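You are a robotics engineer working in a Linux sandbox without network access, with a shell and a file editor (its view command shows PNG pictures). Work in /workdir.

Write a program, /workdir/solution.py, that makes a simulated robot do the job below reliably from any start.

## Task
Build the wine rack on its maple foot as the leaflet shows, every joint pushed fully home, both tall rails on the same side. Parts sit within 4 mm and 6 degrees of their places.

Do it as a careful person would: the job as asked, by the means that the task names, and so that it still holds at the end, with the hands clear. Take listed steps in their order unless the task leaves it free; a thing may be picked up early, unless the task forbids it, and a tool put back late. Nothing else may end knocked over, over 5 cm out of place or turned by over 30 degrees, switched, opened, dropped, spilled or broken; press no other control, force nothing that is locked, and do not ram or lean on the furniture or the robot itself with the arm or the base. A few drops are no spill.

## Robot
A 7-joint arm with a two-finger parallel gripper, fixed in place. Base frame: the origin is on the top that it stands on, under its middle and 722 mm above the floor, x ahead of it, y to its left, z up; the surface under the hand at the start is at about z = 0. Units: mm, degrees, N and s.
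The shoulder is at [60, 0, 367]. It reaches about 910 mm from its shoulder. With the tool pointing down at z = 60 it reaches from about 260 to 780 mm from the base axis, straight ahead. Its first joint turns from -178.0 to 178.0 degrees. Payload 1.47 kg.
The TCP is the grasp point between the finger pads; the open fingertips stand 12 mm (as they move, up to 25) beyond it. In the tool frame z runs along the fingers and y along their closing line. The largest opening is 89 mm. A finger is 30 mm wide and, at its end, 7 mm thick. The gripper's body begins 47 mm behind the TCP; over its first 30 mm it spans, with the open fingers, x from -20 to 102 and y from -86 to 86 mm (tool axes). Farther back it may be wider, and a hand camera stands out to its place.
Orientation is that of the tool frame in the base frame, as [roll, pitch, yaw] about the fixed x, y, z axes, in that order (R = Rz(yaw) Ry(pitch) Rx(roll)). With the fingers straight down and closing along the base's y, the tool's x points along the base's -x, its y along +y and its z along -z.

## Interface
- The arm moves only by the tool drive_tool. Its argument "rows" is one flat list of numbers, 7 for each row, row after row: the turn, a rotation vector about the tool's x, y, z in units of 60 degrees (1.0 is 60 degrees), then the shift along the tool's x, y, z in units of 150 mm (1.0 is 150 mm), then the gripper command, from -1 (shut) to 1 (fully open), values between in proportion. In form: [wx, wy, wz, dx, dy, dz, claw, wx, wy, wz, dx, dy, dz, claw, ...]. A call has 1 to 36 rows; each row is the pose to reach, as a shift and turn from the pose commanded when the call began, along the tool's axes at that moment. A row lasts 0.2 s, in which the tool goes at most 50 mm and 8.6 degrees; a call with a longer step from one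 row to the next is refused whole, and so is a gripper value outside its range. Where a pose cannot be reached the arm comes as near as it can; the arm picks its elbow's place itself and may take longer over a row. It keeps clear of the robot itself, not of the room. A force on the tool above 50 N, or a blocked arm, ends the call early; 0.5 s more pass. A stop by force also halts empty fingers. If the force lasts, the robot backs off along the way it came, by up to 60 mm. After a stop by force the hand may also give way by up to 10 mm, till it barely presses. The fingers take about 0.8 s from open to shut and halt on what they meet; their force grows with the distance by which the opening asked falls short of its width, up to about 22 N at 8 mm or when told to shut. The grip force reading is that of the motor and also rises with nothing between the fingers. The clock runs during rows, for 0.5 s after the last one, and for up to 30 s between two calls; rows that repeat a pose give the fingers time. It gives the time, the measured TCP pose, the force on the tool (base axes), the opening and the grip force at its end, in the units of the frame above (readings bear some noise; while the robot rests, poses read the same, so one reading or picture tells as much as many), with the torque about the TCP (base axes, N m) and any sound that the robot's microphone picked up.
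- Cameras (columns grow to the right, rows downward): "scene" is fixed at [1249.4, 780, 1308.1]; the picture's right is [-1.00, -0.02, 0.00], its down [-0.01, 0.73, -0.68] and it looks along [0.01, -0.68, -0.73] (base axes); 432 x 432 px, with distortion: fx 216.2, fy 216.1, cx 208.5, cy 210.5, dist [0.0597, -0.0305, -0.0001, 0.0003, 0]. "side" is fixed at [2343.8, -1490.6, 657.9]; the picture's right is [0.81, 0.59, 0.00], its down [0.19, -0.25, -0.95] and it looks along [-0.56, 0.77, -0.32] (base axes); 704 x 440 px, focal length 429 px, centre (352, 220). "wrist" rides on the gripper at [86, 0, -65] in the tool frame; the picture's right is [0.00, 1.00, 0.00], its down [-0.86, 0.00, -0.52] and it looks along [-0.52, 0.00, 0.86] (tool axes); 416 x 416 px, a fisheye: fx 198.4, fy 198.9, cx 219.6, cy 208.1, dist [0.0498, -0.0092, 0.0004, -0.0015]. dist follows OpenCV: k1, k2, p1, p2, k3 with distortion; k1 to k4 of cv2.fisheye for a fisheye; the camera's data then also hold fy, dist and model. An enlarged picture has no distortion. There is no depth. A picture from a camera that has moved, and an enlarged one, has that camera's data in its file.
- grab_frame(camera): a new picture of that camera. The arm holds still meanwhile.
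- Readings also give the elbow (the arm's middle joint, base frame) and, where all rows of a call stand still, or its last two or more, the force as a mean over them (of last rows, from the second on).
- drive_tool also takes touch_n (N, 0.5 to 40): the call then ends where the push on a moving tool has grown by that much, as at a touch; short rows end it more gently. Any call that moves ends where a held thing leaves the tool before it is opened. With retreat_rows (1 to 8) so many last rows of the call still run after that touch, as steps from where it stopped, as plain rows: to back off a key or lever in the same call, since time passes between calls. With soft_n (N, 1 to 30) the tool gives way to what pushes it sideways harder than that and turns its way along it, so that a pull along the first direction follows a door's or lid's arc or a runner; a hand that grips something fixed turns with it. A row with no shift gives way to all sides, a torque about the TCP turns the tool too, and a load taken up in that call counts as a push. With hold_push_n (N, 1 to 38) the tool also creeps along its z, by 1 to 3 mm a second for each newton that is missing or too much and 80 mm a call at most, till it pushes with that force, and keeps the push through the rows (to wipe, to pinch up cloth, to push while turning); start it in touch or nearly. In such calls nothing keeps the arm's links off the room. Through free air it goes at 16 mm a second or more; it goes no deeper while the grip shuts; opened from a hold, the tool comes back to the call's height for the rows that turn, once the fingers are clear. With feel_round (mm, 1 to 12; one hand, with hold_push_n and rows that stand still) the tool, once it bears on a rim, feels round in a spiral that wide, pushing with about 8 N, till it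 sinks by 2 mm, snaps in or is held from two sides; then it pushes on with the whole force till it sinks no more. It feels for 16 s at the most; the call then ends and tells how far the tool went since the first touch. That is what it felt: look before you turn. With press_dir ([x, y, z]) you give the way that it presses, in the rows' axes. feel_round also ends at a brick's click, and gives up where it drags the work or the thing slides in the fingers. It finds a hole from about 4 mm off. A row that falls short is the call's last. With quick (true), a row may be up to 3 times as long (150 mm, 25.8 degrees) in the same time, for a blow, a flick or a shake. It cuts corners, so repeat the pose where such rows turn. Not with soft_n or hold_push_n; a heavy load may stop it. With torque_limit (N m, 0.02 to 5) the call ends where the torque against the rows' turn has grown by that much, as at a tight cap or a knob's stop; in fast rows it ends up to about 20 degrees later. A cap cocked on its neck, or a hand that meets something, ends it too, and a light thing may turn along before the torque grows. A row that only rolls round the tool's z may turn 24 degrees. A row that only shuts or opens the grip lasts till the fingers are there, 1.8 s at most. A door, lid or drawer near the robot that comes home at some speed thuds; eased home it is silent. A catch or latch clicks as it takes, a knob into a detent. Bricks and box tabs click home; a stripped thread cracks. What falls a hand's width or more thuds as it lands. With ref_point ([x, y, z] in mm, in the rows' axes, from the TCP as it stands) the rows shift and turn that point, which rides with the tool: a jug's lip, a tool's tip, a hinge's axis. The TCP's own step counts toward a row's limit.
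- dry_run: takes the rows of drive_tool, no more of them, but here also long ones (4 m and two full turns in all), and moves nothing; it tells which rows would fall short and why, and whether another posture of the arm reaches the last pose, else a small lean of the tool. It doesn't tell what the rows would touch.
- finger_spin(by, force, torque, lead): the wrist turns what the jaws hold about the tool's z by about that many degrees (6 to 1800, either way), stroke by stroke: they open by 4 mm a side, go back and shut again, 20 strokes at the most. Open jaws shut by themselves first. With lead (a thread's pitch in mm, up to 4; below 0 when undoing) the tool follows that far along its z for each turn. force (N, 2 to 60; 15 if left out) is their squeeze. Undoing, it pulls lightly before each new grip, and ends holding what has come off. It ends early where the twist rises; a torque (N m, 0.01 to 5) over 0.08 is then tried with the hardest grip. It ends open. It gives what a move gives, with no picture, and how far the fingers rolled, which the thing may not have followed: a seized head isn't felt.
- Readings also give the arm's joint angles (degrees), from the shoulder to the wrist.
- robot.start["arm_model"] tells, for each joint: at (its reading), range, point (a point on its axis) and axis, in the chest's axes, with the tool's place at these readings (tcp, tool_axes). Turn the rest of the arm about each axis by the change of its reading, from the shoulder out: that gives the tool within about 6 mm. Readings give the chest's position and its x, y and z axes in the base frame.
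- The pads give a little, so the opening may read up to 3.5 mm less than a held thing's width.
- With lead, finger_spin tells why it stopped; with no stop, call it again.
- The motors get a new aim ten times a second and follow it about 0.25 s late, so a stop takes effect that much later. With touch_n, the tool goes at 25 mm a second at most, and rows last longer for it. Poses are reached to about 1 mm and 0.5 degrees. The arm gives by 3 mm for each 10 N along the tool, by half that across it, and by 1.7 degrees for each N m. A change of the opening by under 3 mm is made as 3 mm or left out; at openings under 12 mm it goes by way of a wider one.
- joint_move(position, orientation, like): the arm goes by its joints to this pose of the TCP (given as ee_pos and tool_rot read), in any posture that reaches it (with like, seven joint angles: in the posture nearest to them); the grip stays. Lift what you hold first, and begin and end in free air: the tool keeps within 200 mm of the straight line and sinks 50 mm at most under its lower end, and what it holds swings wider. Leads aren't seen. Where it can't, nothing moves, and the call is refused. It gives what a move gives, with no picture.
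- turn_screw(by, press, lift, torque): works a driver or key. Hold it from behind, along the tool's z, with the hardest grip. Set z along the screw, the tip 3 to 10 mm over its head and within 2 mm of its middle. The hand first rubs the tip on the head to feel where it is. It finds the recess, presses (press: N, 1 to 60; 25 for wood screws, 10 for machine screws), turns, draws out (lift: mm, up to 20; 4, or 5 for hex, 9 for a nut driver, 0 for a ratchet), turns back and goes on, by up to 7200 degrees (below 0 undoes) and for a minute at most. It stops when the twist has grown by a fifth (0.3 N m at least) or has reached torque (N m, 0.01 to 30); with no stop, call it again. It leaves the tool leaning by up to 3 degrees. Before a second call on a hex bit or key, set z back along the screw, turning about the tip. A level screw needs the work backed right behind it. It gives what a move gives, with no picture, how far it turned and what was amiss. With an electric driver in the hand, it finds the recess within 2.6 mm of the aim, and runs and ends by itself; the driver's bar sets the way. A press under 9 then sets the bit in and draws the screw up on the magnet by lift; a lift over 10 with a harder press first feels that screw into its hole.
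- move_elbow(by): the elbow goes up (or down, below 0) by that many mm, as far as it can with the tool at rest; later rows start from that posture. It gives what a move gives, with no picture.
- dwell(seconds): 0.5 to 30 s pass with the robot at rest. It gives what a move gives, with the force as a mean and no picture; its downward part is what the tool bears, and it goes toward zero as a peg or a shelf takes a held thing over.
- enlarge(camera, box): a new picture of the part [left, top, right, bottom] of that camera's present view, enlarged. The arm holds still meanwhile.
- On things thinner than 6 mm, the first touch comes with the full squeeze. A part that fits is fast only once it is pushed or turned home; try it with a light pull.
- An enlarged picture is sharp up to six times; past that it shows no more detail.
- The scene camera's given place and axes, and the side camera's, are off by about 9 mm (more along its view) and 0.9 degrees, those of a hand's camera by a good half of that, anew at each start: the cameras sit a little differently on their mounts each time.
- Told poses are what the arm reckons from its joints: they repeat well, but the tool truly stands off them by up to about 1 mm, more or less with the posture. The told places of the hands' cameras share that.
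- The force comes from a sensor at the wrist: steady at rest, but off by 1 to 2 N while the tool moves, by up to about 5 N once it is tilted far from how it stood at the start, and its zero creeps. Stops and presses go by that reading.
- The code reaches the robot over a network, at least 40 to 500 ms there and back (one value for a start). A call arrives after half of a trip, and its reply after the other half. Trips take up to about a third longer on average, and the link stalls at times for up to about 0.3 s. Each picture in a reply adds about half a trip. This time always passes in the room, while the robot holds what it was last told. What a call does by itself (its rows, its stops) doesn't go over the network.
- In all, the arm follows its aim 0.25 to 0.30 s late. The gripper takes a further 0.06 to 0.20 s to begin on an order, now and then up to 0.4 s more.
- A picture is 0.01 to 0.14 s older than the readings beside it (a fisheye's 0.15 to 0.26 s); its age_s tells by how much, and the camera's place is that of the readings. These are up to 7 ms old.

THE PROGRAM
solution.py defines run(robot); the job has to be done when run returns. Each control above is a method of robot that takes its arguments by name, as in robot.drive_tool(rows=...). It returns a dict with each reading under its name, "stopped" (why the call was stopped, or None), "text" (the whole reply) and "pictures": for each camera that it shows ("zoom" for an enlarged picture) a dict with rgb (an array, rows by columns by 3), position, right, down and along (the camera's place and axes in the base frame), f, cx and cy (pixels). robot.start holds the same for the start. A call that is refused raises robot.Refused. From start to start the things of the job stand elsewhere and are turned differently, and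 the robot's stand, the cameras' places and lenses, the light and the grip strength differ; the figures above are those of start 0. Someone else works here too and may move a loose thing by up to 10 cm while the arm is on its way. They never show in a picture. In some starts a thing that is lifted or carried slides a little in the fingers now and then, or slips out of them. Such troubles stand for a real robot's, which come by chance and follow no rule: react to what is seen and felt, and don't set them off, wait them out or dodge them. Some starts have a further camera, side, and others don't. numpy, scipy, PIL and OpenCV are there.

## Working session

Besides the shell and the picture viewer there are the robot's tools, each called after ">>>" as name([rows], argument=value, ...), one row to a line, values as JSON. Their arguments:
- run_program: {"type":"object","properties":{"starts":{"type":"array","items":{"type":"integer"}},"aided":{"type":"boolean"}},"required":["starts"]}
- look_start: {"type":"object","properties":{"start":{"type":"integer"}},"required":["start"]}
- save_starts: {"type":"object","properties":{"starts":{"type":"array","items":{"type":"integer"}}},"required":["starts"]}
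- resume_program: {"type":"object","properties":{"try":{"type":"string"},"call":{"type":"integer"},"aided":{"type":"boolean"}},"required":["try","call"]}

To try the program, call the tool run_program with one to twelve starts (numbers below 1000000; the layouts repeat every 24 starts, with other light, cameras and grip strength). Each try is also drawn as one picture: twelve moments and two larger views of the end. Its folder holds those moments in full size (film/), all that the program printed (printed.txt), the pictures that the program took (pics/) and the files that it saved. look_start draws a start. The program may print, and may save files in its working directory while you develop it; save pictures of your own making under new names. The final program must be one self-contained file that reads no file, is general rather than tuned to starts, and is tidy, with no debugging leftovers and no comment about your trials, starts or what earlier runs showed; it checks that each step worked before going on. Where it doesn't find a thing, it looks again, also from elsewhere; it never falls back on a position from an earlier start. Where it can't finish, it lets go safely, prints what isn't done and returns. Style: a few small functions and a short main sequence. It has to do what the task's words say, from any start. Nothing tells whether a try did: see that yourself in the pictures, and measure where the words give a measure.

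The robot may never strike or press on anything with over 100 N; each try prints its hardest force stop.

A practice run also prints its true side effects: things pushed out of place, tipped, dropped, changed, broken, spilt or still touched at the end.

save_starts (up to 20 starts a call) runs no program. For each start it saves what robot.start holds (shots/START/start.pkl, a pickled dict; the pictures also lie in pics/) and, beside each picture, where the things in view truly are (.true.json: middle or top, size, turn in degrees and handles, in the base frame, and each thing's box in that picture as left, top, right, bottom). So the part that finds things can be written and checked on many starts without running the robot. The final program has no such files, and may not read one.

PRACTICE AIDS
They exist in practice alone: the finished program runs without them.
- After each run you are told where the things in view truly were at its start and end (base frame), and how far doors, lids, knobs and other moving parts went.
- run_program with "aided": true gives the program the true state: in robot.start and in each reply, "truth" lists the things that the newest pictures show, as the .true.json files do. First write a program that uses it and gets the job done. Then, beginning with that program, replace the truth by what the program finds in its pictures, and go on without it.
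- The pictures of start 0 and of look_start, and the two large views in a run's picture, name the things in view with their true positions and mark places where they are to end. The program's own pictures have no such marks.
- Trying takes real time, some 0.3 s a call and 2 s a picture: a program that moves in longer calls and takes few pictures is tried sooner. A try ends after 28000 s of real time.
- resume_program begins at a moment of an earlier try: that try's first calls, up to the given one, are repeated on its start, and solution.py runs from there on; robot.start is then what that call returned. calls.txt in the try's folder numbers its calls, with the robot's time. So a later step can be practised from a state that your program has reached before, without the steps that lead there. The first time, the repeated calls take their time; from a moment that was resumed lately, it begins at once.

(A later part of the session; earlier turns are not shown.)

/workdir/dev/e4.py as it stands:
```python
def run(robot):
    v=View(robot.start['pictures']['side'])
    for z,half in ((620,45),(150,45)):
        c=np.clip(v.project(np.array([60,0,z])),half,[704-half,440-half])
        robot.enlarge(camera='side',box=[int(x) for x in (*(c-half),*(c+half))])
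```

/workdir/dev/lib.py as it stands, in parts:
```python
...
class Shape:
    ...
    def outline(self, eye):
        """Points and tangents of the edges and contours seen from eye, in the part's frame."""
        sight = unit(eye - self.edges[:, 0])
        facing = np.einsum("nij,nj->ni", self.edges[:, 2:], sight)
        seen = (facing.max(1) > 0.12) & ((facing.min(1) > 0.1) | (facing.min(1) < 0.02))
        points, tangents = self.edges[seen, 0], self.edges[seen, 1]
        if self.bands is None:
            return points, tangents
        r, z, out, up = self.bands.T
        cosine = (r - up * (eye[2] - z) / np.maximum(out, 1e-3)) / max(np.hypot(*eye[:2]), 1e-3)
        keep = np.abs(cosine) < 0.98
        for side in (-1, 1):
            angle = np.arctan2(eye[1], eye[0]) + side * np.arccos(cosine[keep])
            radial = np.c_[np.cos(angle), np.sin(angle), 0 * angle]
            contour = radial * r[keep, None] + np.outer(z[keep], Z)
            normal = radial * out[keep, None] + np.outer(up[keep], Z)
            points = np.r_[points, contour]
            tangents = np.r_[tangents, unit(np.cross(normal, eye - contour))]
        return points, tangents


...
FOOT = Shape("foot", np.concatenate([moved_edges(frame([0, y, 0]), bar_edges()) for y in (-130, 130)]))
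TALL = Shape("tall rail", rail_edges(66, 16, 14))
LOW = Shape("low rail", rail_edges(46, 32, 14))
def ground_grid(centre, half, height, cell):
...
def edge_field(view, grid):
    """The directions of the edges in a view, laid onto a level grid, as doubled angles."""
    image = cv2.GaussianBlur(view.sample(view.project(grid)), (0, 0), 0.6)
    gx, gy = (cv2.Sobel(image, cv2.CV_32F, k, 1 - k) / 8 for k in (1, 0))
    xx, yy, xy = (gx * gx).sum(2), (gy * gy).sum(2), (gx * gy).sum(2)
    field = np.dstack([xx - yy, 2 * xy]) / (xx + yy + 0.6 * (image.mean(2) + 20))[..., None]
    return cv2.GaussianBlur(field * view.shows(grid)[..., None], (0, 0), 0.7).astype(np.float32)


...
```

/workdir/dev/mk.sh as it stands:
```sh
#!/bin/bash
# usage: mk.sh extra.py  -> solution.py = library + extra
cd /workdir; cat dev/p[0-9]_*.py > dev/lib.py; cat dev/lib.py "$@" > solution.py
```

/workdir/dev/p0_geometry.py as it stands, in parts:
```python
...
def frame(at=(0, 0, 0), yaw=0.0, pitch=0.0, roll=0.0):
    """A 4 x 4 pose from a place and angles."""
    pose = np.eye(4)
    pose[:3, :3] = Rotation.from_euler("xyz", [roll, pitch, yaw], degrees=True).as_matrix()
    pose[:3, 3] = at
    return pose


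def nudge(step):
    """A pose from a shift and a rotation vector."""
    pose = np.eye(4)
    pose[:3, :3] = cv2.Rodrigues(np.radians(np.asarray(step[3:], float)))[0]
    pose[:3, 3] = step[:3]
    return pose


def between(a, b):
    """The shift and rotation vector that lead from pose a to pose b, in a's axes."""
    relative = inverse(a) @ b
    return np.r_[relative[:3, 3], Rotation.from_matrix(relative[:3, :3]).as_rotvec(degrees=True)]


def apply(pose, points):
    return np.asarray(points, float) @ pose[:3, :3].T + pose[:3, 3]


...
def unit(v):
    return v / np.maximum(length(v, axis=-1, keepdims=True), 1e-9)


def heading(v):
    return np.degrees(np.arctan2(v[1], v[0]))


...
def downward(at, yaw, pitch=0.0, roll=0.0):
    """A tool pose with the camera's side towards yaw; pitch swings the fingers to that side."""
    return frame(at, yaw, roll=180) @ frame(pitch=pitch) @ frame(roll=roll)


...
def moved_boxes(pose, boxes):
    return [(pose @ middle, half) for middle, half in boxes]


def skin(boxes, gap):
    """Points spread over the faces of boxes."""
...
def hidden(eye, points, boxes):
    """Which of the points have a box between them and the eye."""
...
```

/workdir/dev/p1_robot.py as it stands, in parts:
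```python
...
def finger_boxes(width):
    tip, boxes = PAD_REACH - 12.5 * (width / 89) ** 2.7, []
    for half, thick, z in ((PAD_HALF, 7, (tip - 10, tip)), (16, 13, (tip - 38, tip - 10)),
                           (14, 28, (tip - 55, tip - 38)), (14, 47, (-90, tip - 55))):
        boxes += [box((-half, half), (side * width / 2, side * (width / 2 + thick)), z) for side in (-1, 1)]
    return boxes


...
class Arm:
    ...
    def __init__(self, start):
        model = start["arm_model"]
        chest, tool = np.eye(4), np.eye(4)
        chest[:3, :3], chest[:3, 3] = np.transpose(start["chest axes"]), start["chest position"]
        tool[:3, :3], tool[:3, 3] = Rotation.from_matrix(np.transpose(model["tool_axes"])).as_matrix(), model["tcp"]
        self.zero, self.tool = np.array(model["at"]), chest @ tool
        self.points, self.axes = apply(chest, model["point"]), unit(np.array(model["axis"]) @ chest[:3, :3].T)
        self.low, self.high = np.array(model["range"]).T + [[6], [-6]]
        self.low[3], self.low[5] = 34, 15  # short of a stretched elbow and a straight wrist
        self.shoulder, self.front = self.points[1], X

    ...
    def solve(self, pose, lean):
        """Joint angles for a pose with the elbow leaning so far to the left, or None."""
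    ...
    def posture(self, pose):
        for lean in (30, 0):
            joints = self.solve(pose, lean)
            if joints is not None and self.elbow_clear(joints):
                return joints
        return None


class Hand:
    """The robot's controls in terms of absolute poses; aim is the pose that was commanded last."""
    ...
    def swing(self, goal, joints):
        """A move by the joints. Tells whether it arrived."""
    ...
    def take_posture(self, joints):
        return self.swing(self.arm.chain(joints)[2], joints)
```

```bash
cd /workdir; cat > dev/p2_shapes.py <<'EOF'
# ---------------------------------------------------------------- the parts
# A part's origin is the middle of its underside, x runs along it and z is up.
# An edge is a set of rows: point, tangent, and the normals of the two faces that meet there.

def spaced(a, b, gap=3.0):
    count = max(1, round(length(b - a) / gap))
    return a + np.outer((np.arange(count) + 0.5) / count, b - a)


def edge_rows(points, tangent, face, other):
    return np.stack(np.broadcast_arrays(points, tangent, face, other), 1)


def moved_edges(pose, edges):
    turned = edges @ pose[:3, :3].T
    turned[:, 0] += pose[:3, 3]
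    return turned


def slab_edges(profile, thickness):
    """The edges of a board that is cut to a profile in x and z."""
    corners = np.array([[x, 0, z] for x, z in profile], float)
    runs = unit(np.diff(corners, axis=0))
    faces, half, rows = np.cross(runs, Y), Y * thickness / 2, []
    for i, (run, face) in enumerate(zip(runs, faces)):
        rows += [edge_rows(spaced(corners[i], corners[i + 1]) + side * half, run, face, side * Y) for side in (-1, 1)]
        if i and faces[i - 1] @ face < 0.85:
            rows.append(edge_rows(spaced(corners[i] - 0.8 * half, corners[i] + 0.8 * half, 1.5), Y, faces[i - 1], face))
    return np.concatenate(rows)


def rim_edges(centre, radius, face, wall):
    """A level circle between a flat face and a round wall, whose normal is given as outward and upward."""
    angles = np.radians(np.arange(0, 360, 15))
    out = np.c_[np.cos(angles), np.sin(angles), 0 * angles]
    return edge_rows(centre + radius * out, np.cross(Z, out), face, out * wall[0] + Z * wall[1])


def lathe_bands(*profiles):
    """Radius, height and normal along the profiles of a turned part."""
    rows = []
    for corners in map(np.array, profiles):
        for a, b in zip(corners, corners[1:]):
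            rows += [[*point, *unit(b - a)[::-1] * [1, -1]] for point in spaced(a, b, 1.5)]
    return np.array(rows)


def rail_edges(height, half, depth):
    radius = (half ** 2 + depth ** 2) / (2 * depth)
    angles = np.linspace(-1, 1, 13) * np.arcsin(half / radius)
    top = [(x + radius * np.sin(a), height - depth + radius * (1 - np.cos(a))) for x in (-84, 0, 84) for a in angles]
    return slab_edges([(-153, 3), (-153, height - 8), (-145, height), *top, (145, height), (153, height - 8), (153, 3)], 12)


def bar_edges():
    lands = ((-110, -66.5), (-53.5, 53.5), (66.5, 110))
    tops = np.concatenate([slab_edges([(a, 25.9), (a, 26), (b, 26), (b, 25.9)], 24) for a, b in lands])
    return np.concatenate([tops[tops[:, 0, 2] == 26]] + [rim_edges([x, 0, 26], 5.5, Z, (0, 1)) for x in (-93, 93)])


class Shape:
    """Edges and contours to see a part by, boxes to keep clear of, and the width that it is gripped by."""

    def __init__(self, name, edges, boxes, width, bands=None):
        self.name, self.edges, self.boxes, self.width, self.bands = name, edges, boxes, width, bands
        self.skin = skin(boxes, 8)
        self.height = self.skin[:, 2].max()

    def outline(self, eye):
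        """Points and tangents of the edges and contours that face the eye, in the part's frame."""
        facing = np.einsum("nij,nj->ni", self.edges[:, 2:], unit(eye - self.edges[:, 0]))
        seen = (facing.max(1) > 0.12) & ((facing.min(1) > 0.1) | (facing.min(1) < 0.02))
        points, tangents = self.edges[seen, 0], self.edges[seen, 1]
        if self.bands is None:
            return points, tangents
        radius, z, out, up = self.bands.T
        cosine = (radius - up * (eye[2] - z) / out) / max(length(eye[:2]), 1e-3)
        keep = np.abs(cosine) < 0.98
        for side in (-1, 1):
            angle = np.arctan2(eye[1], eye[0]) + side * np.arccos(cosine[keep])
            radial = np.c_[np.cos(angle), np.sin(angle), 0 * angle]
            contour = radial * radius[keep, None] + np.outer(z[keep], Z)
            normal = radial * out[keep, None] + np.outer(up[keep], Z)
            points, tangents = np.r_[points, contour], np.r_[tangents, unit(np.cross(normal, eye - contour))]
        return points, tangents


RAIL_X, POST_X, BAR_Y, STOREY = 60, 93, 130, 120
TALL = Shape("tall rail", rail_edges(66, 16, 14), [box((-153, 153), (-6, 6), (0, 66))], 12)
LOW = Shape("low rail", rail_edges(46, 32, 14), [box((-153, 153), (-6, 6), (0, 46))], 12)
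RUNNER = Shape("runner", bar_edges(), [box((-110, 110), (-12, 12), (0, 26))], 24)
FOOT = Shape("foot", np.concatenate([moved_edges(frame(y * Y), RUNNER.edges) for y in (-BAR_Y, BAR_Y)]),
             [box((-110, 110), (y - 12, y + 12), (0, 26)) for y in (-BAR_Y, BAR_Y)] + [box((-25, 25), (-118, 118), (0, 14))], 0)
POST = Shape("post", np.concatenate([rim_edges(16 * Z, 10, -Z, (1, 0)), rim_edges(110 * Z, 10, Z, (1, 0)),
                                     rim_edges(150 * Z, 3, Z, (0.83, 0.55))]),
             [box((-11, 11), (-11, 11), (16, 110)), box((-5, 5), (-5, 5), (0, 150))], 10,
             lathe_bands([(10, 16), (11.5, 63), (10, 110)], [(5, 122), (5, 147)]))
FINIAL = Shape("finial", rim_edges(0 * Z, 12, -Z, (1, 0)), [box((-12, 12), (-12, 12), (0, 30))], 24,
               lathe_bands([(12, 0)] + [(12 * np.cos(a), 14 + 16 * np.sin(a)) for a in np.radians(range(0, 90, 8))]))


class Part:
    def __init__(self, shape, pose):
        self.shape, self.pose, self.fitted = shape, pose, False

    @property
    def boxes(self):
        return moved_boxes(self.pose, self.shape.boxes)

    @property
    def middle(self):
        return apply(self.pose, Z * self.shape.height / 2)

    @property
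    def upright(self):
        return self.pose[2, 2] > 0.9


EOF
cat > dev/p3_vision.py <<'EOF'
# ---------------------------------------------------------------- seeing

class View:
    """A picture of the hand's camera with its lens, its place, and the hand's boxes that block the sight."""

    def __init__(self, picture, mount=np.eye(4), blockers=()):
        self.image = cv2.GaussianBlur(picture["rgb"].astype(np.float32), (0, 0), 0.7)
        axes = np.transpose([picture["right"], picture["down"], picture["along"]])
        self.told = np.eye(4)
        self.told[:3, :3], self.told[:3, 3] = Rotation.from_matrix(axes).as_matrix(), picture["position"]
        self.focal = np.array([picture["f"], picture.get("fy", picture["f"])])
        self.centre = np.array([picture["cx"], picture["cy"]]) - 0.5
        self.fisheye = picture["dist"] if picture.get("model") == "fisheye" else None
        self.mount, self.blockers = mount, list(blockers)

    @property
    def camera(self):
        return self.told @ self.mount

    def project(self, points, camera=None):
        camera = self.camera if camera is None else camera
        local = (points - camera[:3, 3]) @ camera[:3, :3]
        if self.fisheye is None:
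            scale = 1 / np.maximum(local[..., 2], 1e-3)
        else:
            radius = np.maximum(np.hypot(local[..., 0], local[..., 1]), 1e-6)
            angle = np.minimum(np.arctan2(radius, local[..., 2]), 1.6)
            scale = angle * np.polyval([*self.fisheye[::-1], 1], angle ** 2) / radius
        return local[..., :2] * scale[..., None] * self.focal + self.centre

    def shows(self, points, others=()):
        eye, pixels = self.camera[:3, 3], self.project(points)
        seen = ((pixels > 3) & (pixels < np.array(self.image.shape[1::-1]) - 4)).all(-1)
        seen &= unit(points - eye) @ self.camera[:3, 2] > 0.48
        seen[seen] = ~hidden(eye, points[seen], [*self.blockers, *others])
        return seen

    def sample(self, pixels):
        grid = pixels.astype(np.float32)
        return cv2.remap(self.image, grid[..., 0], grid[..., 1], cv2.INTER_LINEAR)


class Eye:
    """The hand's camera; mount is how it truly sits, relative to its told place."""

    def __init__(self, hand):
        self.hand, self.mount = hand, np.eye(4)
        self.lens = self.wide()
        self.place = inverse(hand.pose) @ self.lens.told

    def view(self, picture):
        hand = finger_boxes(round(self.hand.width)) + PALM[:2]
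        return View(picture, self.mount, moved_boxes(self.hand.pose, hand))

    def wide(self):
        self.hand.state = self.hand.robot.dwell(seconds=0.5)
        return self.view(self.hand.robot.grab_frame(camera="wrist")["pictures"]["wrist"])

    def close(self, points):
        """An enlarged picture round the points."""
        pixels = self.lens.project(np.asarray(points), self.hand.pose @ self.place @ self.mount).clip(0, 416)
        low, high = pixels.min(0), pixels.max(0)
        half = np.clip((high - low).max() / 2 + 8, 35, 130)
        centre = np.clip((low + high) / 2, half, 416 - half)
        window = [int(v) for v in (*(centre - half), *(centre + half))]
        return self.view(self.hand.robot.enlarge(camera="wrist", box=window)["pictures"]["zoom"])


def match_edges(view, points, tangents, reach):
    """For each model point the best edge across it: pixel, normal, pixels per mm, and whether there is one."""
    pixels = view.project(points)
    along = unit(view.project(points + 0.1 * tangents) - pixels)
    normal = along[:, ::-1] * [1, -1]
    across = unit(np.cross(tangents, points - view.camera[:3, 3]))
    scale = length(view.project(points + across) - pixels, axis=1)
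    window = np.maximum(reach * scale, 2.0)[:, None]
    offsets = np.arange(-np.ceil(window.max()) - 2, np.ceil(window.max()) + 2.1, 0.5)
    line = pixels[:, None] + offsets[:, None] * normal[:, None]
    colours = sum(view.sample(line + k * along[:, None]) for k in (-2, -1, 0, 1, 2)) / 5
    slope = length(colours[:, 4:] - colours[:, :-4], axis=2) / 2 / np.sqrt((colours[:, 2:-2].mean(2) + 20) / 120)
    offsets = offsets[2:-2]
    peak = (slope[:, 1:-1] >= slope[:, :-2]) & (slope[:, 1:-1] > slope[:, 2:])
    nearness = np.clip(1 - 0.7 * (offsets[1:-1] / window) ** 2, 0, 1) * (np.abs(offsets[1:-1]) <= window)
    merit = peak * np.sqrt(slope[:, 1:-1]) * nearness
    rows, best = np.arange(len(points)), merit.argmax(1) + 1
    left, top, right = (slope[rows, best + k] for k in (-1, 0, 1))
    offset = offsets[best] + 0.25 * (left - right) / np.minimum(left - 2 * top + right, -1e-6)
    found = (merit.max(1) > 0) & (top > 2.5)
    return pixels + np.where(found, offset, 0)[:, None] * normal, normal, scale, found


def refine(shape, pose, views, slack, reaches=(5, 3, 2, 1, 1), others=(), pivot=0 * Z, mount_slack=0 * np.ones(6), debug=None):
    """Fits a part to the edges in the views. slack is how far each coordinate of its pose is in doubt, turning
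    about pivot; with mount_slack the camera's mount is fitted too. Gives the pose and the share of edges seen."""
    prior, step, mount = np.r_[slack, mount_slack].astype(float), np.zeros(12), views[0].mount
    free, centred, back = np.flatnonzero(prior), pose @ frame(pivot), frame(-np.asarray(pivot))

    def misses(s):
        part, lens = centred @ nudge(s[:6]) @ back, mount @ nudge(s[6:])
        return np.concatenate([((v.project(apply(part, p), v.told @ lens) - q) * n).sum(1) / k for v, p, q, n, k, _ in matches])

    for reach in reaches:
        matches = []
        for view in views:
            points, tangents = shape.outline(apply(inverse(pose), view.camera[:3, 3]))
            seen = view.shows(apply(pose, points), others)
            if seen.sum() > 3:
                matches.append((view, points[seen],
                                *match_edges(view, apply(pose, points[seen]), tangents[seen] @ pose[:3, :3].T, reach)))
        if not matches:
            return pose, 0.0
        scale, found = (np.concatenate([match[k] for match in matches]) for k in (4, 5))
        spread, miss = np.maximum(0.3 * reach, 0.6 / scale), misses(step)
        slopes = np.transpose([(misses(step + 0.01 * np.eye(12)[k]) - miss) / 0.01 for k in free])
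        for _ in range(4):
            weight = found / (1 + (miss / spread) ** 2) ** 2 / spread ** 2 / 4
            change = np.linalg.solve(slopes.T * weight @ slopes + np.diag(prior[free] ** -2),
                                     -slopes.T @ (weight * miss) - step[free] * prior[free] ** -2)
            step[free] += change
            miss = miss + slopes @ change
        pose = centred @ nudge(step[:6]) @ back
        for view in views:
            view.mount = mount @ nudge(step[6:])
    good = found & (np.abs(miss) < np.maximum(0.6, 1.2 / scale))
    if debug is not None: debug.update(matches=matches, miss=miss, good=good, pose=pose)  # DEBUG
    return pose, float(good.mean())


def ground_grid(centre, half, height, cell):
    steps = np.arange(-half, half + 1, cell)
    x, y = np.meshgrid(centre[0] + steps, centre[1] + steps)
    return np.dstack([x, y, np.full_like(x, height)])


def edge_field(view, grid):
    """The directions of the edges in a view, laid onto a level grid, as doubled angles."""
    image = cv2.GaussianBlur(view.sample(view.project(grid)), (0, 0), 0.6)
    gx, gy = (cv2.Sobel(image, cv2.CV_32F, k, 1 - k) / 8 for k in (1, 0))
    xx, yy, xy = (gx * gx).sum(2), (gy * gy).sum(2), (gx * gy).sum(2)
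    field = np.dstack([xx - yy, 2 * xy]) / (xx + yy + 0.6 * (image.mean(2) + 20))[..., None]
    return cv2.GaussianBlur(field * view.shows(grid)[..., None], (0, 0), 0.7).astype(np.float32)


def top_candidates(shape, view, half, base, count, cell=2.5):
    """Upright poses on a level base, round the camera, at which the shape's top edges fit the view best."""
    edges, yaws = shape.edges[shape.edges[:, 0, 2] > shape.height - 0.2], np.arange(0, 180, 2.0)
    pad = int(length(edges[:, 0, :2], axis=1).max() / cell) + 2
    grid = ground_grid(view.camera[:3, 3], half + pad * cell, base + shape.height, cell)
    field, scores = edge_field(view, grid), []
    for yaw in yaws:
        turned = moved_edges(frame(yaw=yaw), edges)
        cells = np.round(turned[:, 0, :2] / cell).astype(int) + pad
        angle = 2 * np.arctan2(turned[:, 1, 1], turned[:, 1, 0])
        stencil = np.zeros((2 * pad + 1, 2 * pad + 1, 2), np.float32)
        np.add.at(stencil, (cells[:, 1], cells[:, 0]), -np.c_[np.cos(angle), np.sin(angle)] / len(edges))
        scores.append(cv2.matchTemplate(field, stencil, cv2.TM_CCORR))
    score, turn, found = np.max(scores, 0), np.argmax(scores, 0), []
    for _ in range(count):
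        row, column = np.unravel_index(score.argmax(), score.shape)
        found.append((frame([*grid[row + pad, column + pad, :2], base], yaws[turn[row, column]]), float(score[row, column])))
        cv2.circle(score, (int(column), int(row)), 3, -1, -1)
    return found


EOF
cat > dev/e5.py <<'EOF'
BOARD_TOP=12
def find_foot(hand, eye):
    first = hand.joints
    for spin in (0, 80, 160, 240):
        joints = first - np.r_[np.zeros(6), np.sign(first[6]) * spin]
        if spin:
            hand.swing(hand.aim @ frame(yaw=joints[6] - hand.joints[6]), joints)
        view = eye.wide()
        for pose, score in top_candidates(FOOT, view, 480, BOARD_TOP, 2):
            pose, support = refine(FOOT, pose, [view], [8, 8, 5, 0, 0, 3])
            print('foot',spin,pose[:3,3],round(score,2),round(support,2))
            if score > 0.4 and support > 0.8:
                ahead = np.sign((pose[:3, 3] - hand.arm.shoulder) @ pose[:3, 0])
                return frame([*pose[:2, 3], BOARD_TOP], heading(ahead * pose[:3, 0]))
def unfold(hand):
    j, b = hand.joints, heading(hand.arm.front)
    ok=[hand.take_posture(np.array(q)) for q in (j + [0, 0, 0, -15, 0, 15, 0], [j[0], 0, b - j[0], 103, 0, 77, j[6]], [b, 0, 0, 103, 0, 77, 0])]
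    print('unfold',ok,hand.joints,hand.state['stopped'])
def viewpoints(hand, eye, target, distance, turns=(0, 45, -45, 90, -90)):
    bearing = heading(target - hand.arm.shoulder)
    for pitch, turn in product((16, 0, -16, -32), turns):
        pose = downward([0, 0, 0], bearing + turn, pitch)
        sight = pose[:3, :3] @ unit(np.array([-0.28, 0, 1]))
        pose[:3, 3] = target - distance * sight - pose[:3, :3] @ eye.place[:3, 3]
        if (joints := hand.arm.posture(pose)) is not None:
            yield pose, joints
def run(robot):
    np.set_printoptions(precision=1,suppress=True,linewidth=200)
    hand=Hand(robot); eye=Eye(hand); foot=find_foot(hand,eye); hand.arm.front=foot[:3,0]
    unfold(hand)
    views=[]
    for turn,x,y in ((-80,0,0),(0,0,-50),(80,30,0),(0,0,50)):
        pose=downward(apply(foot,[x,y,210]),heading(foot[:3,3]-hand.arm.shoulder)+turn)
        if not hand.swing(pose,hand.arm.posture(pose)): print('swing',hand.state['stopped'])
        hand.state=robot.dwell(seconds=0.5)
        views+=[eye.close(apply(foot,[[-115,b,26],[115,b,26]])) for b in (-130,130)]
    foot,sup=refine(FOOT,foot,views,[8,8,0,0,0,3],(8,6,4,3,2,1,1),mount_slack=[5,5,5,.7,.7,.7]); eye.mount=views[0].mount
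    print('mount',between(np.eye(4),eye.mount).round(2).tolist(),'foot',foot[:3,3],heading(foot[:3,0]),sup)
    log=[]
    for x,y in ((30,-280),(30,-130),(60,60),(100,230),(-40,230),(60,350),(-120,330)):
        pose,joints=next(viewpoints(hand,eye,apply(foot,[x,y,0]),330))
        ok=hand.swing(pose,joints); v=eye.wide(); print(x,y,ok,pose[:3,3],hand.joints,hand.state['stopped'] or '')
        log.append(v)
        if y==-280: log.append(eye.close(apply(foot,[[-130,-251,46],[190,-251,46]])))
    import pickle; pickle.dump(dict(foot=foot,views=[v.__dict__ for v in log]),open('survey.pkl','wb'))
EOF
dev/mk.sh dev/e5.py; python3 -c "import solution"
```

```text
(no output)
```

>>> run_program(starts=[0,1,4,8,13,17,19,21])

```text
start 0: the program ran to its end; ended at 68 s after 45 calls; force stops 2, the hardest at 100 N; side effects: wr post3 is still touched; picture: runs/017_start0/film.png
truly, at the start (base frame, mm): tall notched rail middle [375.0, -585.0, 45.0], turned 180.0 degrees; low scalloped rail middle [375.0, -641.0, 35.0], turned 180.0 degrees; notched maple runner middle [346.0, -203.0, 25.0], turned -91.0 degrees; tall notched rail middle [375.0, -697.0, 45.0], turned 180.0 degrees; low scalloped rail middle [375.0, -753.0, 35.0], turned 180.0 degrees; notched maple runner middle [375.0, -143.0, 25.0], turned 90.0 degrees; turned walnut post middle [480.0, -22.0, 89.0], turned 90.0 degrees; red finial middle [249.0, -63.0, 27.0], turned 15.0 degrees; turned walnut post middle [410.0, -22.0, 89.0], turned 90.0 degrees; red finial middle [526.0, -158.0, 27.0], turned -174.0 degrees; turned walnut post middle [340.0, -22.0, 89.0], turned 90.0 degrees; turned walnut post middle [270.0, -22.0, 89.0], turned 90.0 degrees; red finial middle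 [156.0, -116.0, 12.0], turned 25.0 degrees; wine rack leaflet middle [38.0, -415.0, 133.0], turned 107.0 degrees; maple rack foot middle [345.0, -390.0, 25.0], turned 90.0 degrees
truly, at the end (base frame, mm): tall notched rail middle [375.0, -585.0, 45.0], turned 180.0 degrees; low scalloped rail middle [375.0, -641.0, 35.0], turned 180.0 degrees; notched maple runner middle [346.0, -203.0, 25.0], turned -91.0 degrees; tall notched rail middle [375.0, -697.0, 45.0], turned 180.0 degrees; low scalloped rail middle [375.0, -753.0, 35.0], turned 180.0 degrees; notched maple runner middle [375.0, -143.0, 25.0], turned 90.0 degrees; turned walnut post middle [480.0, -22.0, 89.0], turned 90.0 degrees; turned walnut post middle [410.0, -22.0, 89.0], turned 90.0 degrees; turned walnut post middle [340.0, -22.0, 89.0], turned 90.0 degrees; turned walnut post middle [276.0, -25.0, 90.0], turned 93.0 degrees
foot 0 [ 345.7 -394.8   16. ] 0.69 1.0
unfold [True, True, True] [-123.     0.1  122.8  103.1    0.    76.9    0. ] None
mount [2.35, 2.37, 0.3, 0.59, 0.13, 0.21] foot [ 344.8 -390.2   12. ] -0.32328872810590503 1.0
30 -280 True [ 343.7 -609.4  256.7] [-39.6  36.4 -32.5  88.8  26.   45.6 -15.4] 
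30 -130 True [ 338.2 -462.8  256.7] [  6.4  22.2 -68.2 122.6  35.   36.9 -24.7] 
60 60 True [ 355.5 -284.3  256.7] [  74.8   30.1 -117.9  147.7   44.6   38.7  -32.5] 
100 230 True [ 420.9 -223.7  256.7] [  47.7   20.4  -91.6  127.3   38.9   66.2 -132.8] 
-40 230 True [ 239.9 -175.   256.7] [  88.7   57.6 -145.9  166.9   47.2   71.  -101.3] 
60 350 False [339.3 -33.6 256.7] [ 35.8  -7.1 -79.1 164.1  57.9  79.5 -64.8] 
-120 330 False [ 204.7 -123.7  256.7] [ 35.4  -7.1 -78.6 162.2  57.   77.4 -63.9]

start 1: the program ran to its end; ended at 65 s after 45 calls; force stops 0; side effects: pressed on leaflet shelves with the arm or base; picture: runs/017_start1/film.png
truly, at the start (base frame, mm): tall notched rail middle [679.0, -148.0, 45.0], turned -135.0 degrees; low scalloped rail middle [755.0, -185.0, 35.0], turned -135.0 degrees; notched maple runner middle [587.0, 159.0, 25.0], turned -143.0 degrees; tall notched rail middle [758.0, -228.0, 45.0], turned -135.0 degrees; low scalloped rail middle [798.0, -267.0, 35.0], turned -135.0 degrees; notched maple runner middle [365.0, 99.0, 25.0], turned 125.0 degrees; turned walnut post middle [355.0, 324.0, 89.0], turned 135.0 degrees; red finial middle [440.0, 287.0, 27.0], turned 121.0 degrees; turned walnut post middle [305.0, 274.0, 89.0], turned 135.0 degrees; red finial middle [247.0, 153.0, 27.0], turned 56.0 degrees; turned walnut post middle [256.0, 225.0, 89.0], turned 135.0 degrees; red finial middle [300.0, 180.0, 27.0], turned 135.0 degrees; turned walnut post middle [206.0, 175.0, 89.0], turned 135.0 degrees; red finial middle [274.0, 105.0, 27.0], turned 53.0 degrees; maple rack foot middle [520.0, -32.0, 25.0], turned 135.0 degrees; wine rack parts board middle [541.0, -11.0, 15.0], turned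 135.0 degrees
truly, at the end (base frame, mm): tall notched rail middle [679.0, -148.0, 45.0], turned -135.0 degrees; low scalloped rail middle [755.0, -185.0, 35.0], turned -135.0 degrees; notched maple runner middle [587.0, 159.0, 25.0], turned -143.0 degrees; tall notched rail middle [758.0, -228.0, 45.0], turned -135.0 degrees; low scalloped rail middle [798.0, -267.0, 35.0], turned -135.0 degrees; notched maple runner middle [365.0, 99.0, 25.0], turned 125.0 degrees; turned walnut post middle [355.0, 324.0, 89.0], turned 135.0 degrees; red finial middle [440.0, 287.0, 27.0], turned 121.0 degrees; turned walnut post middle [305.0, 274.0, 89.0], turned 135.0 degrees; red finial middle [247.0, 153.0, 27.0], turned 56.0 degrees; turned walnut post middle [256.0, 225.0, 89.0], turned 135.0 degrees; red finial middle [300.0, 180.0, 27.0], turned 135.0 degrees; turned walnut post middle [206.0, 175.0, 89.0], turned 135.0 degrees; red finial middle [274.0, 105.0, 27.0], turned 53.0 degrees; maple rack foot middle [520.0, -32.0, 25.0], turned 135.0 degrees; wine rack parts board middle [541.0, -11.0, 15.0], turned 135.0 degrees
foot 0 [523.2 -30.1   9.7] 0.71 0.96
unfold [True, True, True] [-74.7   0.  119.2 103.   -0.1  77.1   0.1] None
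mount [4.49, -2.26, -5.43, 0.23, 0.13, -0.55] foot [526.1 -33.2  12. ] 44.89349575249952 0.6320368474923235
30 -280 True [ 679.5 -191.1  256.5] [ 13.4  32.8 -36.9  96.1  28.1  43.2 -17.6] 
30 -130 True [571.8 -92.8 256.5] [ 64.3  21.5 -76.7 127.   35.9  36.  -25.3] 
60 60 True [484.2  -2.2 256.5] [  99.7   26.2 -109.   138.4   50.2   54.   -92.9] 
100 230 True [467.5 140.4 256.5] [  95.7   20.   -88.7  126.4   38.8   65.7 -132.4] 
-40 230 False [307.6  39.2 256.5] [  63.3   -4.1  -59.7  141.3   34.    61.8 -115.1] 
60 350 False [273.5 208.7 256.5] [ 58.7 -13.4 -45.1 148.4  26.6  55.3 -87.4] 
-120 330 False [250.9  62.5 256.5] [ 59.4 -11.8 -45.4 148.4  27.8  54.8 -89.5]

start 4: the program ran to its end; ended at 80 s after 51 calls; force stops 0; side effects: pressed on leaflet shelves with the arm or base; picture: runs/017_start4/film.png
truly, at the start (base frame, mm): tall notched rail middle [375.0, -585.0, 45.0], turned 180.0 degrees; low scalloped rail middle [375.0, -641.0, 35.0], turned 180.0 degrees; notched maple runner middle [375.0, -200.0, 25.0], turned 90.0 degrees; tall notched rail middle [375.0, -697.0, 45.0], turned 180.0 degrees; low scalloped rail middle [375.0, -753.0, 35.0], turned 180.0 degrees; notched maple runner middle [375.0, -143.0, 25.0], turned 90.0 degrees; turned walnut post middle [480.0, -22.0, 89.0], turned 90.0 degrees; red finial middle [496.0, -352.0, 27.0], turned -47.0 degrees; turned walnut post middle [410.0, -22.0, 89.0], turned 90.0 degrees; red finial middle [547.0, -11.0, 15.0], turned 22.0 degrees; turned walnut post middle [340.0, -22.0, 89.0], turned 90.0 degrees; red finial middle [518.0, -171.0, 27.0], turned -25.0 degrees; turned walnut post middle [270.0, -22.0, 89.0], turned 90.0 degrees; red finial middle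 [220.0, -142.0, 27.0], turned 41.0 degrees
truly, at the end (base frame, mm): tall notched rail middle [375.0, -585.0, 45.0], turned 180.0 degrees; low scalloped rail middle [375.0, -641.0, 35.0], turned 180.0 degrees; notched maple runner middle [375.0, -200.0, 25.0], turned 90.0 degrees; tall notched rail middle [375.0, -697.0, 45.0], turned 180.0 degrees; low scalloped rail middle [375.0, -753.0, 35.0], turned 180.0 degrees; notched maple runner middle [375.0, -143.0, 25.0], turned 90.0 degrees; turned walnut post middle [480.0, -22.0, 89.0], turned 90.0 degrees; red finial middle [496.0, -352.0, 27.0], turned -47.0 degrees; turned walnut post middle [410.0, -22.0, 89.0], turned 90.0 degrees; red finial middle [547.0, -11.0, 15.0], turned 22.0 degrees; turned walnut post middle [340.0, -22.0, 89.0], turned 90.0 degrees; red finial middle [518.0, -171.0, 27.0], turned -25.0 degrees; turned walnut post middle [270.0, -22.0, 89.0], turned 90.0 degrees; red finial middle [220.0, -142.0, 27.0], turned 41.0 degrees; wine rack leaflet middle [4.0, -347.0, 133.0], turned 78.0 degrees; maple rack foot middle [345.0, -390.0, 25.0], turned 90.0 degrees
foot 0 [385.1  -8.1   9.1] 0.38 0.51
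foot 0 [ 354.1 -120.7   12.4] 0.38 0.71
foot 80 [378.4 -22.    9. ] 0.47 0.65
foot 80 [381.6 -22.7   8.5] 0.37 0.71
foot 160 [ 336.5 -391.7   14.5] 0.43 0.86
unfold [True, True, True] [ 77.7  -0.1 -77.9 103.    0.   76.9   0.1] None
mount [0.65, -1.42, -4.77, 0.08, 0.04, -0.19] foot [ 337.8 -388.9   12. ] -0.05197577249501735 0.6734902763561924
30 -280 True [ 338.4 -607.5  256.5] [-39.1  35.8 -33.3  90.1  26.7  45.2 -16.1] 
30 -130 True [ 332.3 -460.9  256.5] [  7.9  22.1 -70.2 123.4  35.3  37.2 -24.9] 
60 60 True [ 329.9 -330.7  256.5] [  48.8   25.4 -108.5  138.    49.8   53.6  -92.3] 
100 230 False [ 375.1 -133.4  256.5] [  0.1 -16.1 -33.  152.7  23.6  39.9 -21.4] 
-40 230 True [ 231.5 -172.9  256.5] [  88.    59.4 -147.   168.    46.7   72.4 -101.7] 
60 350 False [330.5 -32.  256.5] [ 31.7 -16.7 -47.9 158.5  23.5  70.  -19.5] 
-120 330 True [ 195.2 -122.8  256.5] [  88.9   59.  -149.5  165.9   34.3   85.8 -154.5]

start 8: the program ran to its end; ended at 51 s after 45 calls; force stops 0; side effects: none; picture: runs/017_start8/film.png
truly, at the start (base frame, mm): tall notched rail middle [375.0, -585.0, 45.0], turned 180.0 degrees; low scalloped rail middle [372.0, -670.0, 35.0], turned 0.0 degrees; notched maple runner middle [375.0, -200.0, 25.0], turned 90.0 degrees; tall notched rail middle [375.0, -697.0, 45.0], turned 180.0 degrees; low scalloped rail middle [375.0, -753.0, 35.0], turned -180.0 degrees; notched maple runner middle [446.0, -95.0, 25.0], turned -85.0 degrees; turned walnut post middle [480.0, -22.0, 89.0], turned 90.0 degrees; red finial middle [261.0, -97.0, 27.0], turned 147.0 degrees; turned walnut post middle [410.0, -22.0, 89.0], turned 90.0 degrees; red finial middle [515.0, -259.0, 27.0], turned -152.0 degrees; turned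 walnut post middle [340.0, -22.0, 89.0], turned 90.0 degrees; turned walnut post middle [270.0, -22.0, 89.0], turned 90.0 degrees; red finial middle [203.0, -99.0, 15.0], turned 104.0 degrees; wine rack leaflet middle [17.0, -475.0, 133.0], turned 90.0 degrees; maple rack foot middle [345.0, -390.0, 25.0], turned 90.0 degrees
truly, at the end (base frame, mm): tall notched rail middle [375.0, -585.0, 45.0], turned 180.0 degrees; low scalloped rail middle [372.0, -670.0, 35.0], turned 0.0 degrees; notched maple runner middle [375.0, -200.0, 25.0], turned 90.0 degrees; tall notched rail middle [375.0, -697.0, 45.0], turned 180.0 degrees; low scalloped rail middle [375.0, -753.0, 35.0], turned -180.0 degrees; notched maple runner middle [446.0, -95.0, 25.0], turned -85.0 degrees; turned walnut post middle [480.0, -22.0, 89.0], turned 90.0 degrees; red finial middle [261.0, -97.0, 27.0], turned 147.0 degrees; turned walnut post middle [410.0, -22.0, 89.0], turned 90.0 degrees; red finial middle [515.0, -259.0, 27.0], turned -152.0 degrees; turned walnut post middle [340.0, -22.0, 89.0], turned 90.0 degrees; red finial middle [379.0, 43.0, 12.0], turned -28.0 degrees; turned walnut post middle [270.0, -22.0, 89.0], turned 90.0 degrees; red finial middle [203.0, -99.0, 15.0], turned 104.0 degrees; maple rack foot middle [345.0, -390.0, 25.0], turned 90.0 degrees; wine rack parts board middle [375.0, -390.0, 15.0], turned 90.0 degrees
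foot 0 [ 345.2 -394.4   11. ] 0.54 1.0
unfold [True, True, True] [ -5.8   0.    5.7 103.    0.   77.   -0.1] None
mount [1.32, 0.33, -2.19, -0.2, 0.3, -0.11] foot [ 346.6 -389.7   12. ] 0.028149831407897133 0.996417604912999
30 -280 True [ 348.4 -609.9  257.2] [-39.7  36.7 -32.2  88.2  26.3  45.7 -15.6] 
30 -130 True [ 342.2 -463.2  257.2] [  6.7  22.7 -68.3 122.1  34.9  37.2 -24. ] 
60 60 True [ 358.6 -284.1  257.2] [  74.4   30.  -117.1  147.3   44.1   38.6  -31.8] 
100 230 True [ 421.2 -220.8  257.2] [  49.    20.5  -92.5  127.7   39.    66.1 -132.6] 
-40 230 True [ 241.8 -173.5  257.2] [  89.3   57.9 -146.1  167.1   47.4   71.  -100.9] 
60 350 False [340.7 -32.1 257.2] [ 16.7 -14.8 -31.5 153.   15.8  66.  -28. ] 
-120 330 True [ 204.  -122.   257.2] [  90.9   57.4 -149.7  165.3   34.6   84.6 -153. ]

start 13: the program ran to its end; ended at 57 s after 45 calls; force stops 0; side effects: pressed on leaflet shelves with the arm or base; picture: runs/017_start13/film.png
truly, at the start (base frame, mm): tall notched rail middle [375.0, -585.0, 45.0], turned 180.0 degrees; low scalloped rail middle [375.0, -641.0, 35.0], turned 180.0 degrees; notched maple runner middle [375.0, -200.0, 25.0], turned 90.0 degrees; tall notched rail middle [375.0, -697.0, 45.0], turned 180.0 degrees; low scalloped rail middle [389.0, -767.0, 37.0], turned -9.0 degrees; notched maple runner middle [375.0, -143.0, 25.0], turned 90.0 degrees; turned walnut post middle [480.0, -22.0, 89.0], turned 90.0 degrees; red finial middle [295.0, -100.0, 27.0], turned 92.0 degrees; turned walnut post middle [410.0, -22.0, 89.0], turned 90.0 degrees; red finial middle [383.0, -65.0, 27.0], turned -59.0 degrees; turned walnut post middle [340.0, -22.0, 89.0], turned 90.0 degrees; red finial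 middle [185.0, 20.0, 12.0], turned -91.0 degrees; turned walnut post middle [270.0, -22.0, 89.0], turned 90.0 degrees; red finial middle [492.0, -252.0, 27.0], turned 5.0 degrees
truly, at the end (base frame, mm): tall notched rail middle [375.0, -585.0, 45.0], turned 180.0 degrees; low scalloped rail middle [375.0, -641.0, 35.0], turned 180.0 degrees; notched maple runner middle [375.0, -200.0, 25.0], turned 90.0 degrees; tall notched rail middle [375.0, -697.0, 45.0], turned 180.0 degrees; low scalloped rail middle [389.0, -767.0, 37.0], turned -9.0 degrees; notched maple runner middle [375.0, -143.0, 25.0], turned 90.0 degrees; turned walnut post middle [480.0, -22.0, 89.0], turned 90.0 degrees; red finial middle [295.0, -100.0, 27.0], turned 92.0 degrees; turned walnut post middle [410.0, -22.0, 89.0], turned 90.0 degrees; red finial middle [383.0, -65.0, 27.0], turned -59.0 degrees; turned walnut post middle [340.0, -22.0, 89.0], turned 90.0 degrees; red finial middle [185.0, 20.0, 12.0], turned -91.0 degrees; turned walnut post middle [270.0, -22.0, 89.0], turned 90.0 degrees; red finial middle [492.0, -252.0, 27.0], turned 5.0 degrees; maple rack foot middle [345.0, -390.0, 25.0], turned 90.0 degrees; wine rack leaflet middle [55.0, -446.0, 133.0], turned 97.0 degrees
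foot 0 [ 352.2 -391.    10.1] 0.42 0.93
unfold [True, True, True] [-85.9  -0.4  85.9 103.    0.2  77.1  -0.2] None
mount [0.15, 1.43, -0.2, 0.72, 0.3, 0.04] foot [ 353. -395.   12.] -0.01543341335515237 0.4353426069036579
30 -280 True [ 352.4 -614.3  256.5] [-40.7  37.8 -31.2  86.2  25.3  46.5 -14.7] 
30 -130 True [ 346.2 -467.8  256.5] [  3.8  23.1 -65.5 120.7  34.8  37.5 -24.4] 
60 60 True [ 362.8 -289.2  256.5] [  72.5   29.2 -115.4  146.4   44.4   38.   -32.3] 
100 230 True [ 428.  -228.2  256.5] [  43.8   19.7  -87.5  125.8   38.3   65.7 -131.8] 
-40 230 True [ 246.9 -180.3  256.5] [  88.4   55.3 -144.8  165.8   47.9   69.4 -101. ] 
60 350 False [345.5 -37.7 256.5] [  1.6 -16.3 -31.7 161.2  30.   71.3  -8.5] 
-120 330 True [ 210.5 -129.   256.5] [  89.6   55.3 -147.9  164.1   35.7   83.3 -152.9]

start 17: the program ran to its end; ended at 63 s after 45 calls; force stops 0; side effects: pressed on leaflet shelves with the arm or base; picture: runs/017_start17/film.png
truly, at the start (base frame, mm): tall notched rail middle [375.0, -585.0, 45.0], turned 180.0 degrees; low scalloped rail middle [375.0, -641.0, 35.0], turned 180.0 degrees; notched maple runner middle [375.0, -200.0, 25.0], turned 90.0 degrees; tall notched rail middle [375.0, -697.0, 45.0], turned 180.0 degrees; low scalloped rail middle [375.0, -753.0, 35.0], turned 180.0 degrees; notched maple runner middle [375.0, -143.0, 25.0], turned 90.0 degrees; turned walnut post middle [480.0, -22.0, 89.0], turned 90.0 degrees; red finial middle [513.0, -205.0, 27.0], turned 108.0 degrees; turned walnut post middle [410.0, -22.0, 89.0], turned 90.0 degrees; red finial middle [502.0, -405.0, 27.0], turned 131.0 degrees; turned walnut post middle [340.0, -22.0, 89.0], turned 90.0 degrees; red finial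 middle [427.0, 34.0, 12.0], turned 169.0 degrees; turned walnut post middle [270.0, -22.0, 89.0], turned 90.0 degrees; red finial middle [237.0, -115.0, 27.0], turned 72.0 degrees; wine rack leaflet middle [16.0, -405.0, 133.0], turned 79.0 degrees; maple rack foot middle [345.0, -390.0, 25.0], turned 90.0 degrees
truly, at the end (base frame, mm): tall notched rail middle [375.0, -585.0, 45.0], turned 180.0 degrees; low scalloped rail middle [375.0, -641.0, 35.0], turned 180.0 degrees; notched maple runner middle [375.0, -200.0, 25.0], turned 90.0 degrees; tall notched rail middle [375.0, -697.0, 45.0], turned 180.0 degrees; low scalloped rail middle [375.0, -753.0, 35.0], turned 180.0 degrees; notched maple runner middle [375.0, -143.0, 25.0], turned 90.0 degrees; turned walnut post middle [480.0, -22.0, 89.0], turned 90.0 degrees; red finial middle [513.0, -205.0, 27.0], turned 108.0 degrees; turned walnut post middle [410.0, -22.0, 89.0], turned 90.0 degrees; red finial middle [502.0, -405.0, 27.0], turned 131.0 degrees; turned walnut post middle [340.0, -22.0, 89.0], turned 90.0 degrees; red finial middle [427.0, 34.0, 12.0], turned 169.0 degrees; turned walnut post middle [270.0, -22.0, 89.0], turned 90.0 degrees; red finial middle [237.0, -115.0, 27.0], turned 72.0 degrees; wine rack leaflet middle [16.0, -405.0, 133.0], turned 79.0 degrees; maple rack foot middle [345.0, -390.0, 25.0], turned 90.0 degrees
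foot 0 [ 344.4 -395.3   10. ] 0.69 0.93
unfold [True, True, True] [-100.3    0.3  100.   103.1   -0.2   76.9    0. ] None
mount [-1.74, -0.61, 1.58, 0.3, 0.28, 0.44] foot [ 344.4 -393.7   12. ] -0.8869292165059677 0.4461617722823287
30 -280 True [ 341.1 -612.1  256.2] [-40.1  36.5 -32.2  88.8  26.1  45.2 -15.4] 
30 -130 True [ 337.  -465.6  256.2] [  5.7  22.7 -67.9 122.1  34.8  37.1 -24. ] 
60 60 True [ 355.9 -287.3  256.2] [  73.8   29.9 -117.2  147.4   45.1   38.5  -33. ] 
100 230 True [ 421.5 -228.5  256.2] [  45.7   20.2  -90.   126.8   38.8   66.  -132.6] 
-40 230 True [ 241.  -177.4  256.2] [  88.4   56.9 -145.6  166.7   47.6   70.3 -101.1] 
60 350 False [341.9 -36.4 256.2] [ 23.9 -15.6 -53.8 154.7  15.   69.3 -25.2] 
-120 330 True [ 206.4 -126.4  256.2] [  89.6   56.4 -148.2  164.6   35.3   84.  -153.6]

start 19: the program ran to its end; ended at 48 s after 45 calls; force stops 0; side effects: pressed on leaflet shelves with the arm or base; picture: runs/017_start19/film.png
truly, at the start (base frame, mm): tall notched rail middle [375.0, -535.0, 45.0], turned 180.0 degrees; low scalloped rail middle [375.0, -591.0, 35.0], turned 180.0 degrees; notched maple runner middle [375.0, -150.0, 25.0], turned 90.0 degrees; tall notched rail middle [375.0, -647.0, 45.0], turned 180.0 degrees; low scalloped rail middle [375.0, -703.0, 35.0], turned 180.0 degrees; notched maple runner middle [554.0, -146.0, 13.0], turned 178.0 degrees; turned walnut post middle [480.0, 28.0, 89.0], turned 90.0 degrees; red finial middle [510.0, -323.0, 27.0], turned -134.0 degrees; turned walnut post middle [410.0, 28.0, 89.0], turned 90.0 degrees; red finial middle [266.0, -86.0, 27.0], turned 87.0 degrees; turned walnut post middle [340.0, 28.0, 89.0], turned 90.0 degrees; red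 finial middle [450.0, -64.0, 27.0], turned 40.0 degrees; turned walnut post middle [270.0, 28.0, 89.0], turned 90.0 degrees; red finial middle [459.0, -114.0, 27.0], turned 180.0 degrees; wine rack parts board middle [375.0, -340.0, 15.0], turned 90.0 degrees; maple rack foot middle [345.0, -340.0, 25.0], turned 90.0 degrees
truly, at the end (base frame, mm): tall notched rail middle [375.0, -535.0, 45.0], turned 180.0 degrees; low scalloped rail middle [375.0, -591.0, 35.0], turned 180.0 degrees; notched maple runner middle [375.0, -150.0, 25.0], turned 90.0 degrees; tall notched rail middle [375.0, -647.0, 45.0], turned 180.0 degrees; low scalloped rail middle [375.0, -703.0, 35.0], turned 180.0 degrees; notched maple runner middle [554.0, -146.0, 13.0], turned 178.0 degrees; turned walnut post middle [480.0, 28.0, 89.0], turned 90.0 degrees; red finial middle [510.0, -323.0, 27.0], turned -134.0 degrees; turned walnut post middle [410.0, 28.0, 89.0], turned 90.0 degrees; red finial middle [266.0, -86.0, 27.0], turned 87.0 degrees; turned walnut post middle [340.0, 28.0, 89.0], turned 90.0 degrees; red finial middle [450.0, -64.0, 27.0], turned 40.0 degrees; turned walnut post middle [270.0, 28.0, 89.0], turned 90.0 degrees; red finial middle [459.0, -114.0, 27.0], turned 180.0 degrees; maple rack foot middle [345.0, -340.0, 25.0], turned 90.0 degrees; wine rack parts board middle [375.0, -340.0, 15.0], turned 90.0 degrees
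foot 0 [ 338.2 -342.    10.1] 0.57 0.98
unfold [True, True, True] [-92.6   0.2  92.4 103.   -0.3  76.9   0.3] None
mount [1.46, -1.31, -2.26, 0.17, 0.31, -0.73] foot [ 338.8 -346.5   12. ] 0.4776470026888284 0.5996908809891809
30 -280 True [ 340.1 -565.1  256.5] [-27.9  31.  -41.7 100.6  30.   42.3 -19. ] 
30 -130 True [ 332.  -419.1  256.5] [ 27.4  22.1 -86.1 131.1  38.3  36.1 -27.5] 
60 60 True [ 330.  -292.4  256.5] [  61.5   29.1 -117.5  143.3   50.8   54.9  -94.1] 
100 230 False [371.2 -96.2 256.5] [ 17.8   1.9 -96.5 140.1  30.   78.6 -41.8] the arm was blocked (forearm on something outside); the commanded pose is now the measured one
-40 230 False [ 232.2 -139.5  256.5] [ 17.8   1.7 -96.3 140.1  29.7  78.3 -41.8] 
60 350 False [327.3   2.5 256.5] [ 17.8   1.7 -96.3 140.   29.9  78.3 -41.9] 
-120 330 False [209.1 -85.7 256.5] [ 17.4   0.5 -95.9 140.   29.3  78.2 -41.4]

start 21: the program ran to its end; ended at 56 s after 45 calls; force stops 0; side effects: pressed on leaflet shelves with the arm or base; picture: runs/017_start21/film.png
truly, at the start (base frame, mm): tall notched rail middle [375.0, -585.0, 45.0], turned 180.0 degrees; low scalloped rail middle [375.0, -641.0, 35.0], turned 180.0 degrees; notched maple runner middle [375.0, -200.0, 25.0], turned 90.0 degrees; tall notched rail middle [375.0, -697.0, 45.0], turned 180.0 degrees; low scalloped rail middle [375.0, -753.0, 35.0], turned 180.0 degrees; notched maple runner middle [375.0, -143.0, 25.0], turned 90.0 degrees; turned walnut post middle [480.0, -22.0, 89.0], turned 90.0 degrees; red finial middle [221.0, -161.0, 27.0], turned 0.0 degrees; turned walnut post middle [410.0, -22.0, 89.0], turned 90.0 degrees; red finial middle [525.0, -161.0, 27.0], turned -150.0 degrees; turned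 walnut post middle [340.0, -22.0, 89.0], turned 90.0 degrees; red finial middle [160.0, -110.0, 12.0], turned 165.0 degrees; turned walnut post middle [270.0, -22.0, 89.0], turned 90.0 degrees; red finial middle [344.0, -97.0, 27.0], turned -164.0 degrees; maple rack foot middle [345.0, -390.0, 25.0], turned 90.0 degrees; wine rack parts board middle [375.0, -390.0, 15.0], turned 90.0 degrees
truly, at the end (base frame, mm): tall notched rail middle [375.0, -585.0, 45.0], turned 180.0 degrees; low scalloped rail middle [375.0, -641.0, 35.0], turned 180.0 degrees; notched maple runner middle [375.0, -200.0, 25.0], turned 90.0 degrees; tall notched rail middle [375.0, -697.0, 45.0], turned 180.0 degrees; low scalloped rail middle [375.0, -753.0, 35.0], turned 180.0 degrees; notched maple runner middle [375.0, -143.0, 25.0], turned 90.0 degrees; turned walnut post middle [480.0, -22.0, 89.0], turned 90.0 degrees; red finial middle [221.0, -161.0, 27.0], turned 0.0 degrees; turned walnut post middle [410.0, -22.0, 89.0], turned 90.0 degrees; red finial middle [525.0, -161.0, 27.0], turned -150.0 degrees; turned walnut post middle [340.0, -22.0, 89.0], turned 87.0 degrees; red finial middle [160.0, -110.0, 12.0], turned 165.0 degrees; turned walnut post middle [270.0, -22.0, 89.0], turned 90.0 degrees; red finial middle [344.0, -97.0, 27.0], turned -164.0 degrees; wine rack leaflet middle [48.0, -410.0, 133.0], turned 94.0 degrees; maple rack foot middle [345.0, -390.0, 25.0], turned 90.0 degrees
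foot 0 [ 347.6 -384.2    4.5] 0.57 0.99
unfold [True, True, True] [-90.4   0.3  90.1 103.   -0.2  77.    0.2] None
mount [2.05, 7.55, 0.84, 0.97, -0.3, -0.81] foot [ 344.8 -385.4   12. ] -0.05749711461808204 0.4155707522356654
30 -280 True [ 346.3 -603.7  256.4] [-38.1  35.8 -33.6  90.1  26.8  45.4 -15.8] 
30 -130 True [ 340.1 -457.   256.4] [  8.6  22.1 -69.9 123.3  35.   37.  -24.3] 
60 60 True [ 337.  -326.6  256.4] [  49.5   25.2 -108.   137.8   49.6   53.4  -92. ] 
100 230 True [ 418.8 -218.2  256.4] [  50.8   20.8  -94.2  128.5   39.3   66.1 -133.5] 
-40 230 True [ 238.6 -169.4  256.4] [  89.8   59.2 -146.6  167.8   47.    71.9 -101.2] 
60 350 False [337.7 -27.6 256.4] [ 21.2 -18.4 -31.8 158.3  19.7  68.3  -3.8] 
-120 330 True [ 202.8 -119.4  256.4] [  90.4   58.4 -148.6  165.4   35.    85.5 -154.5]
```

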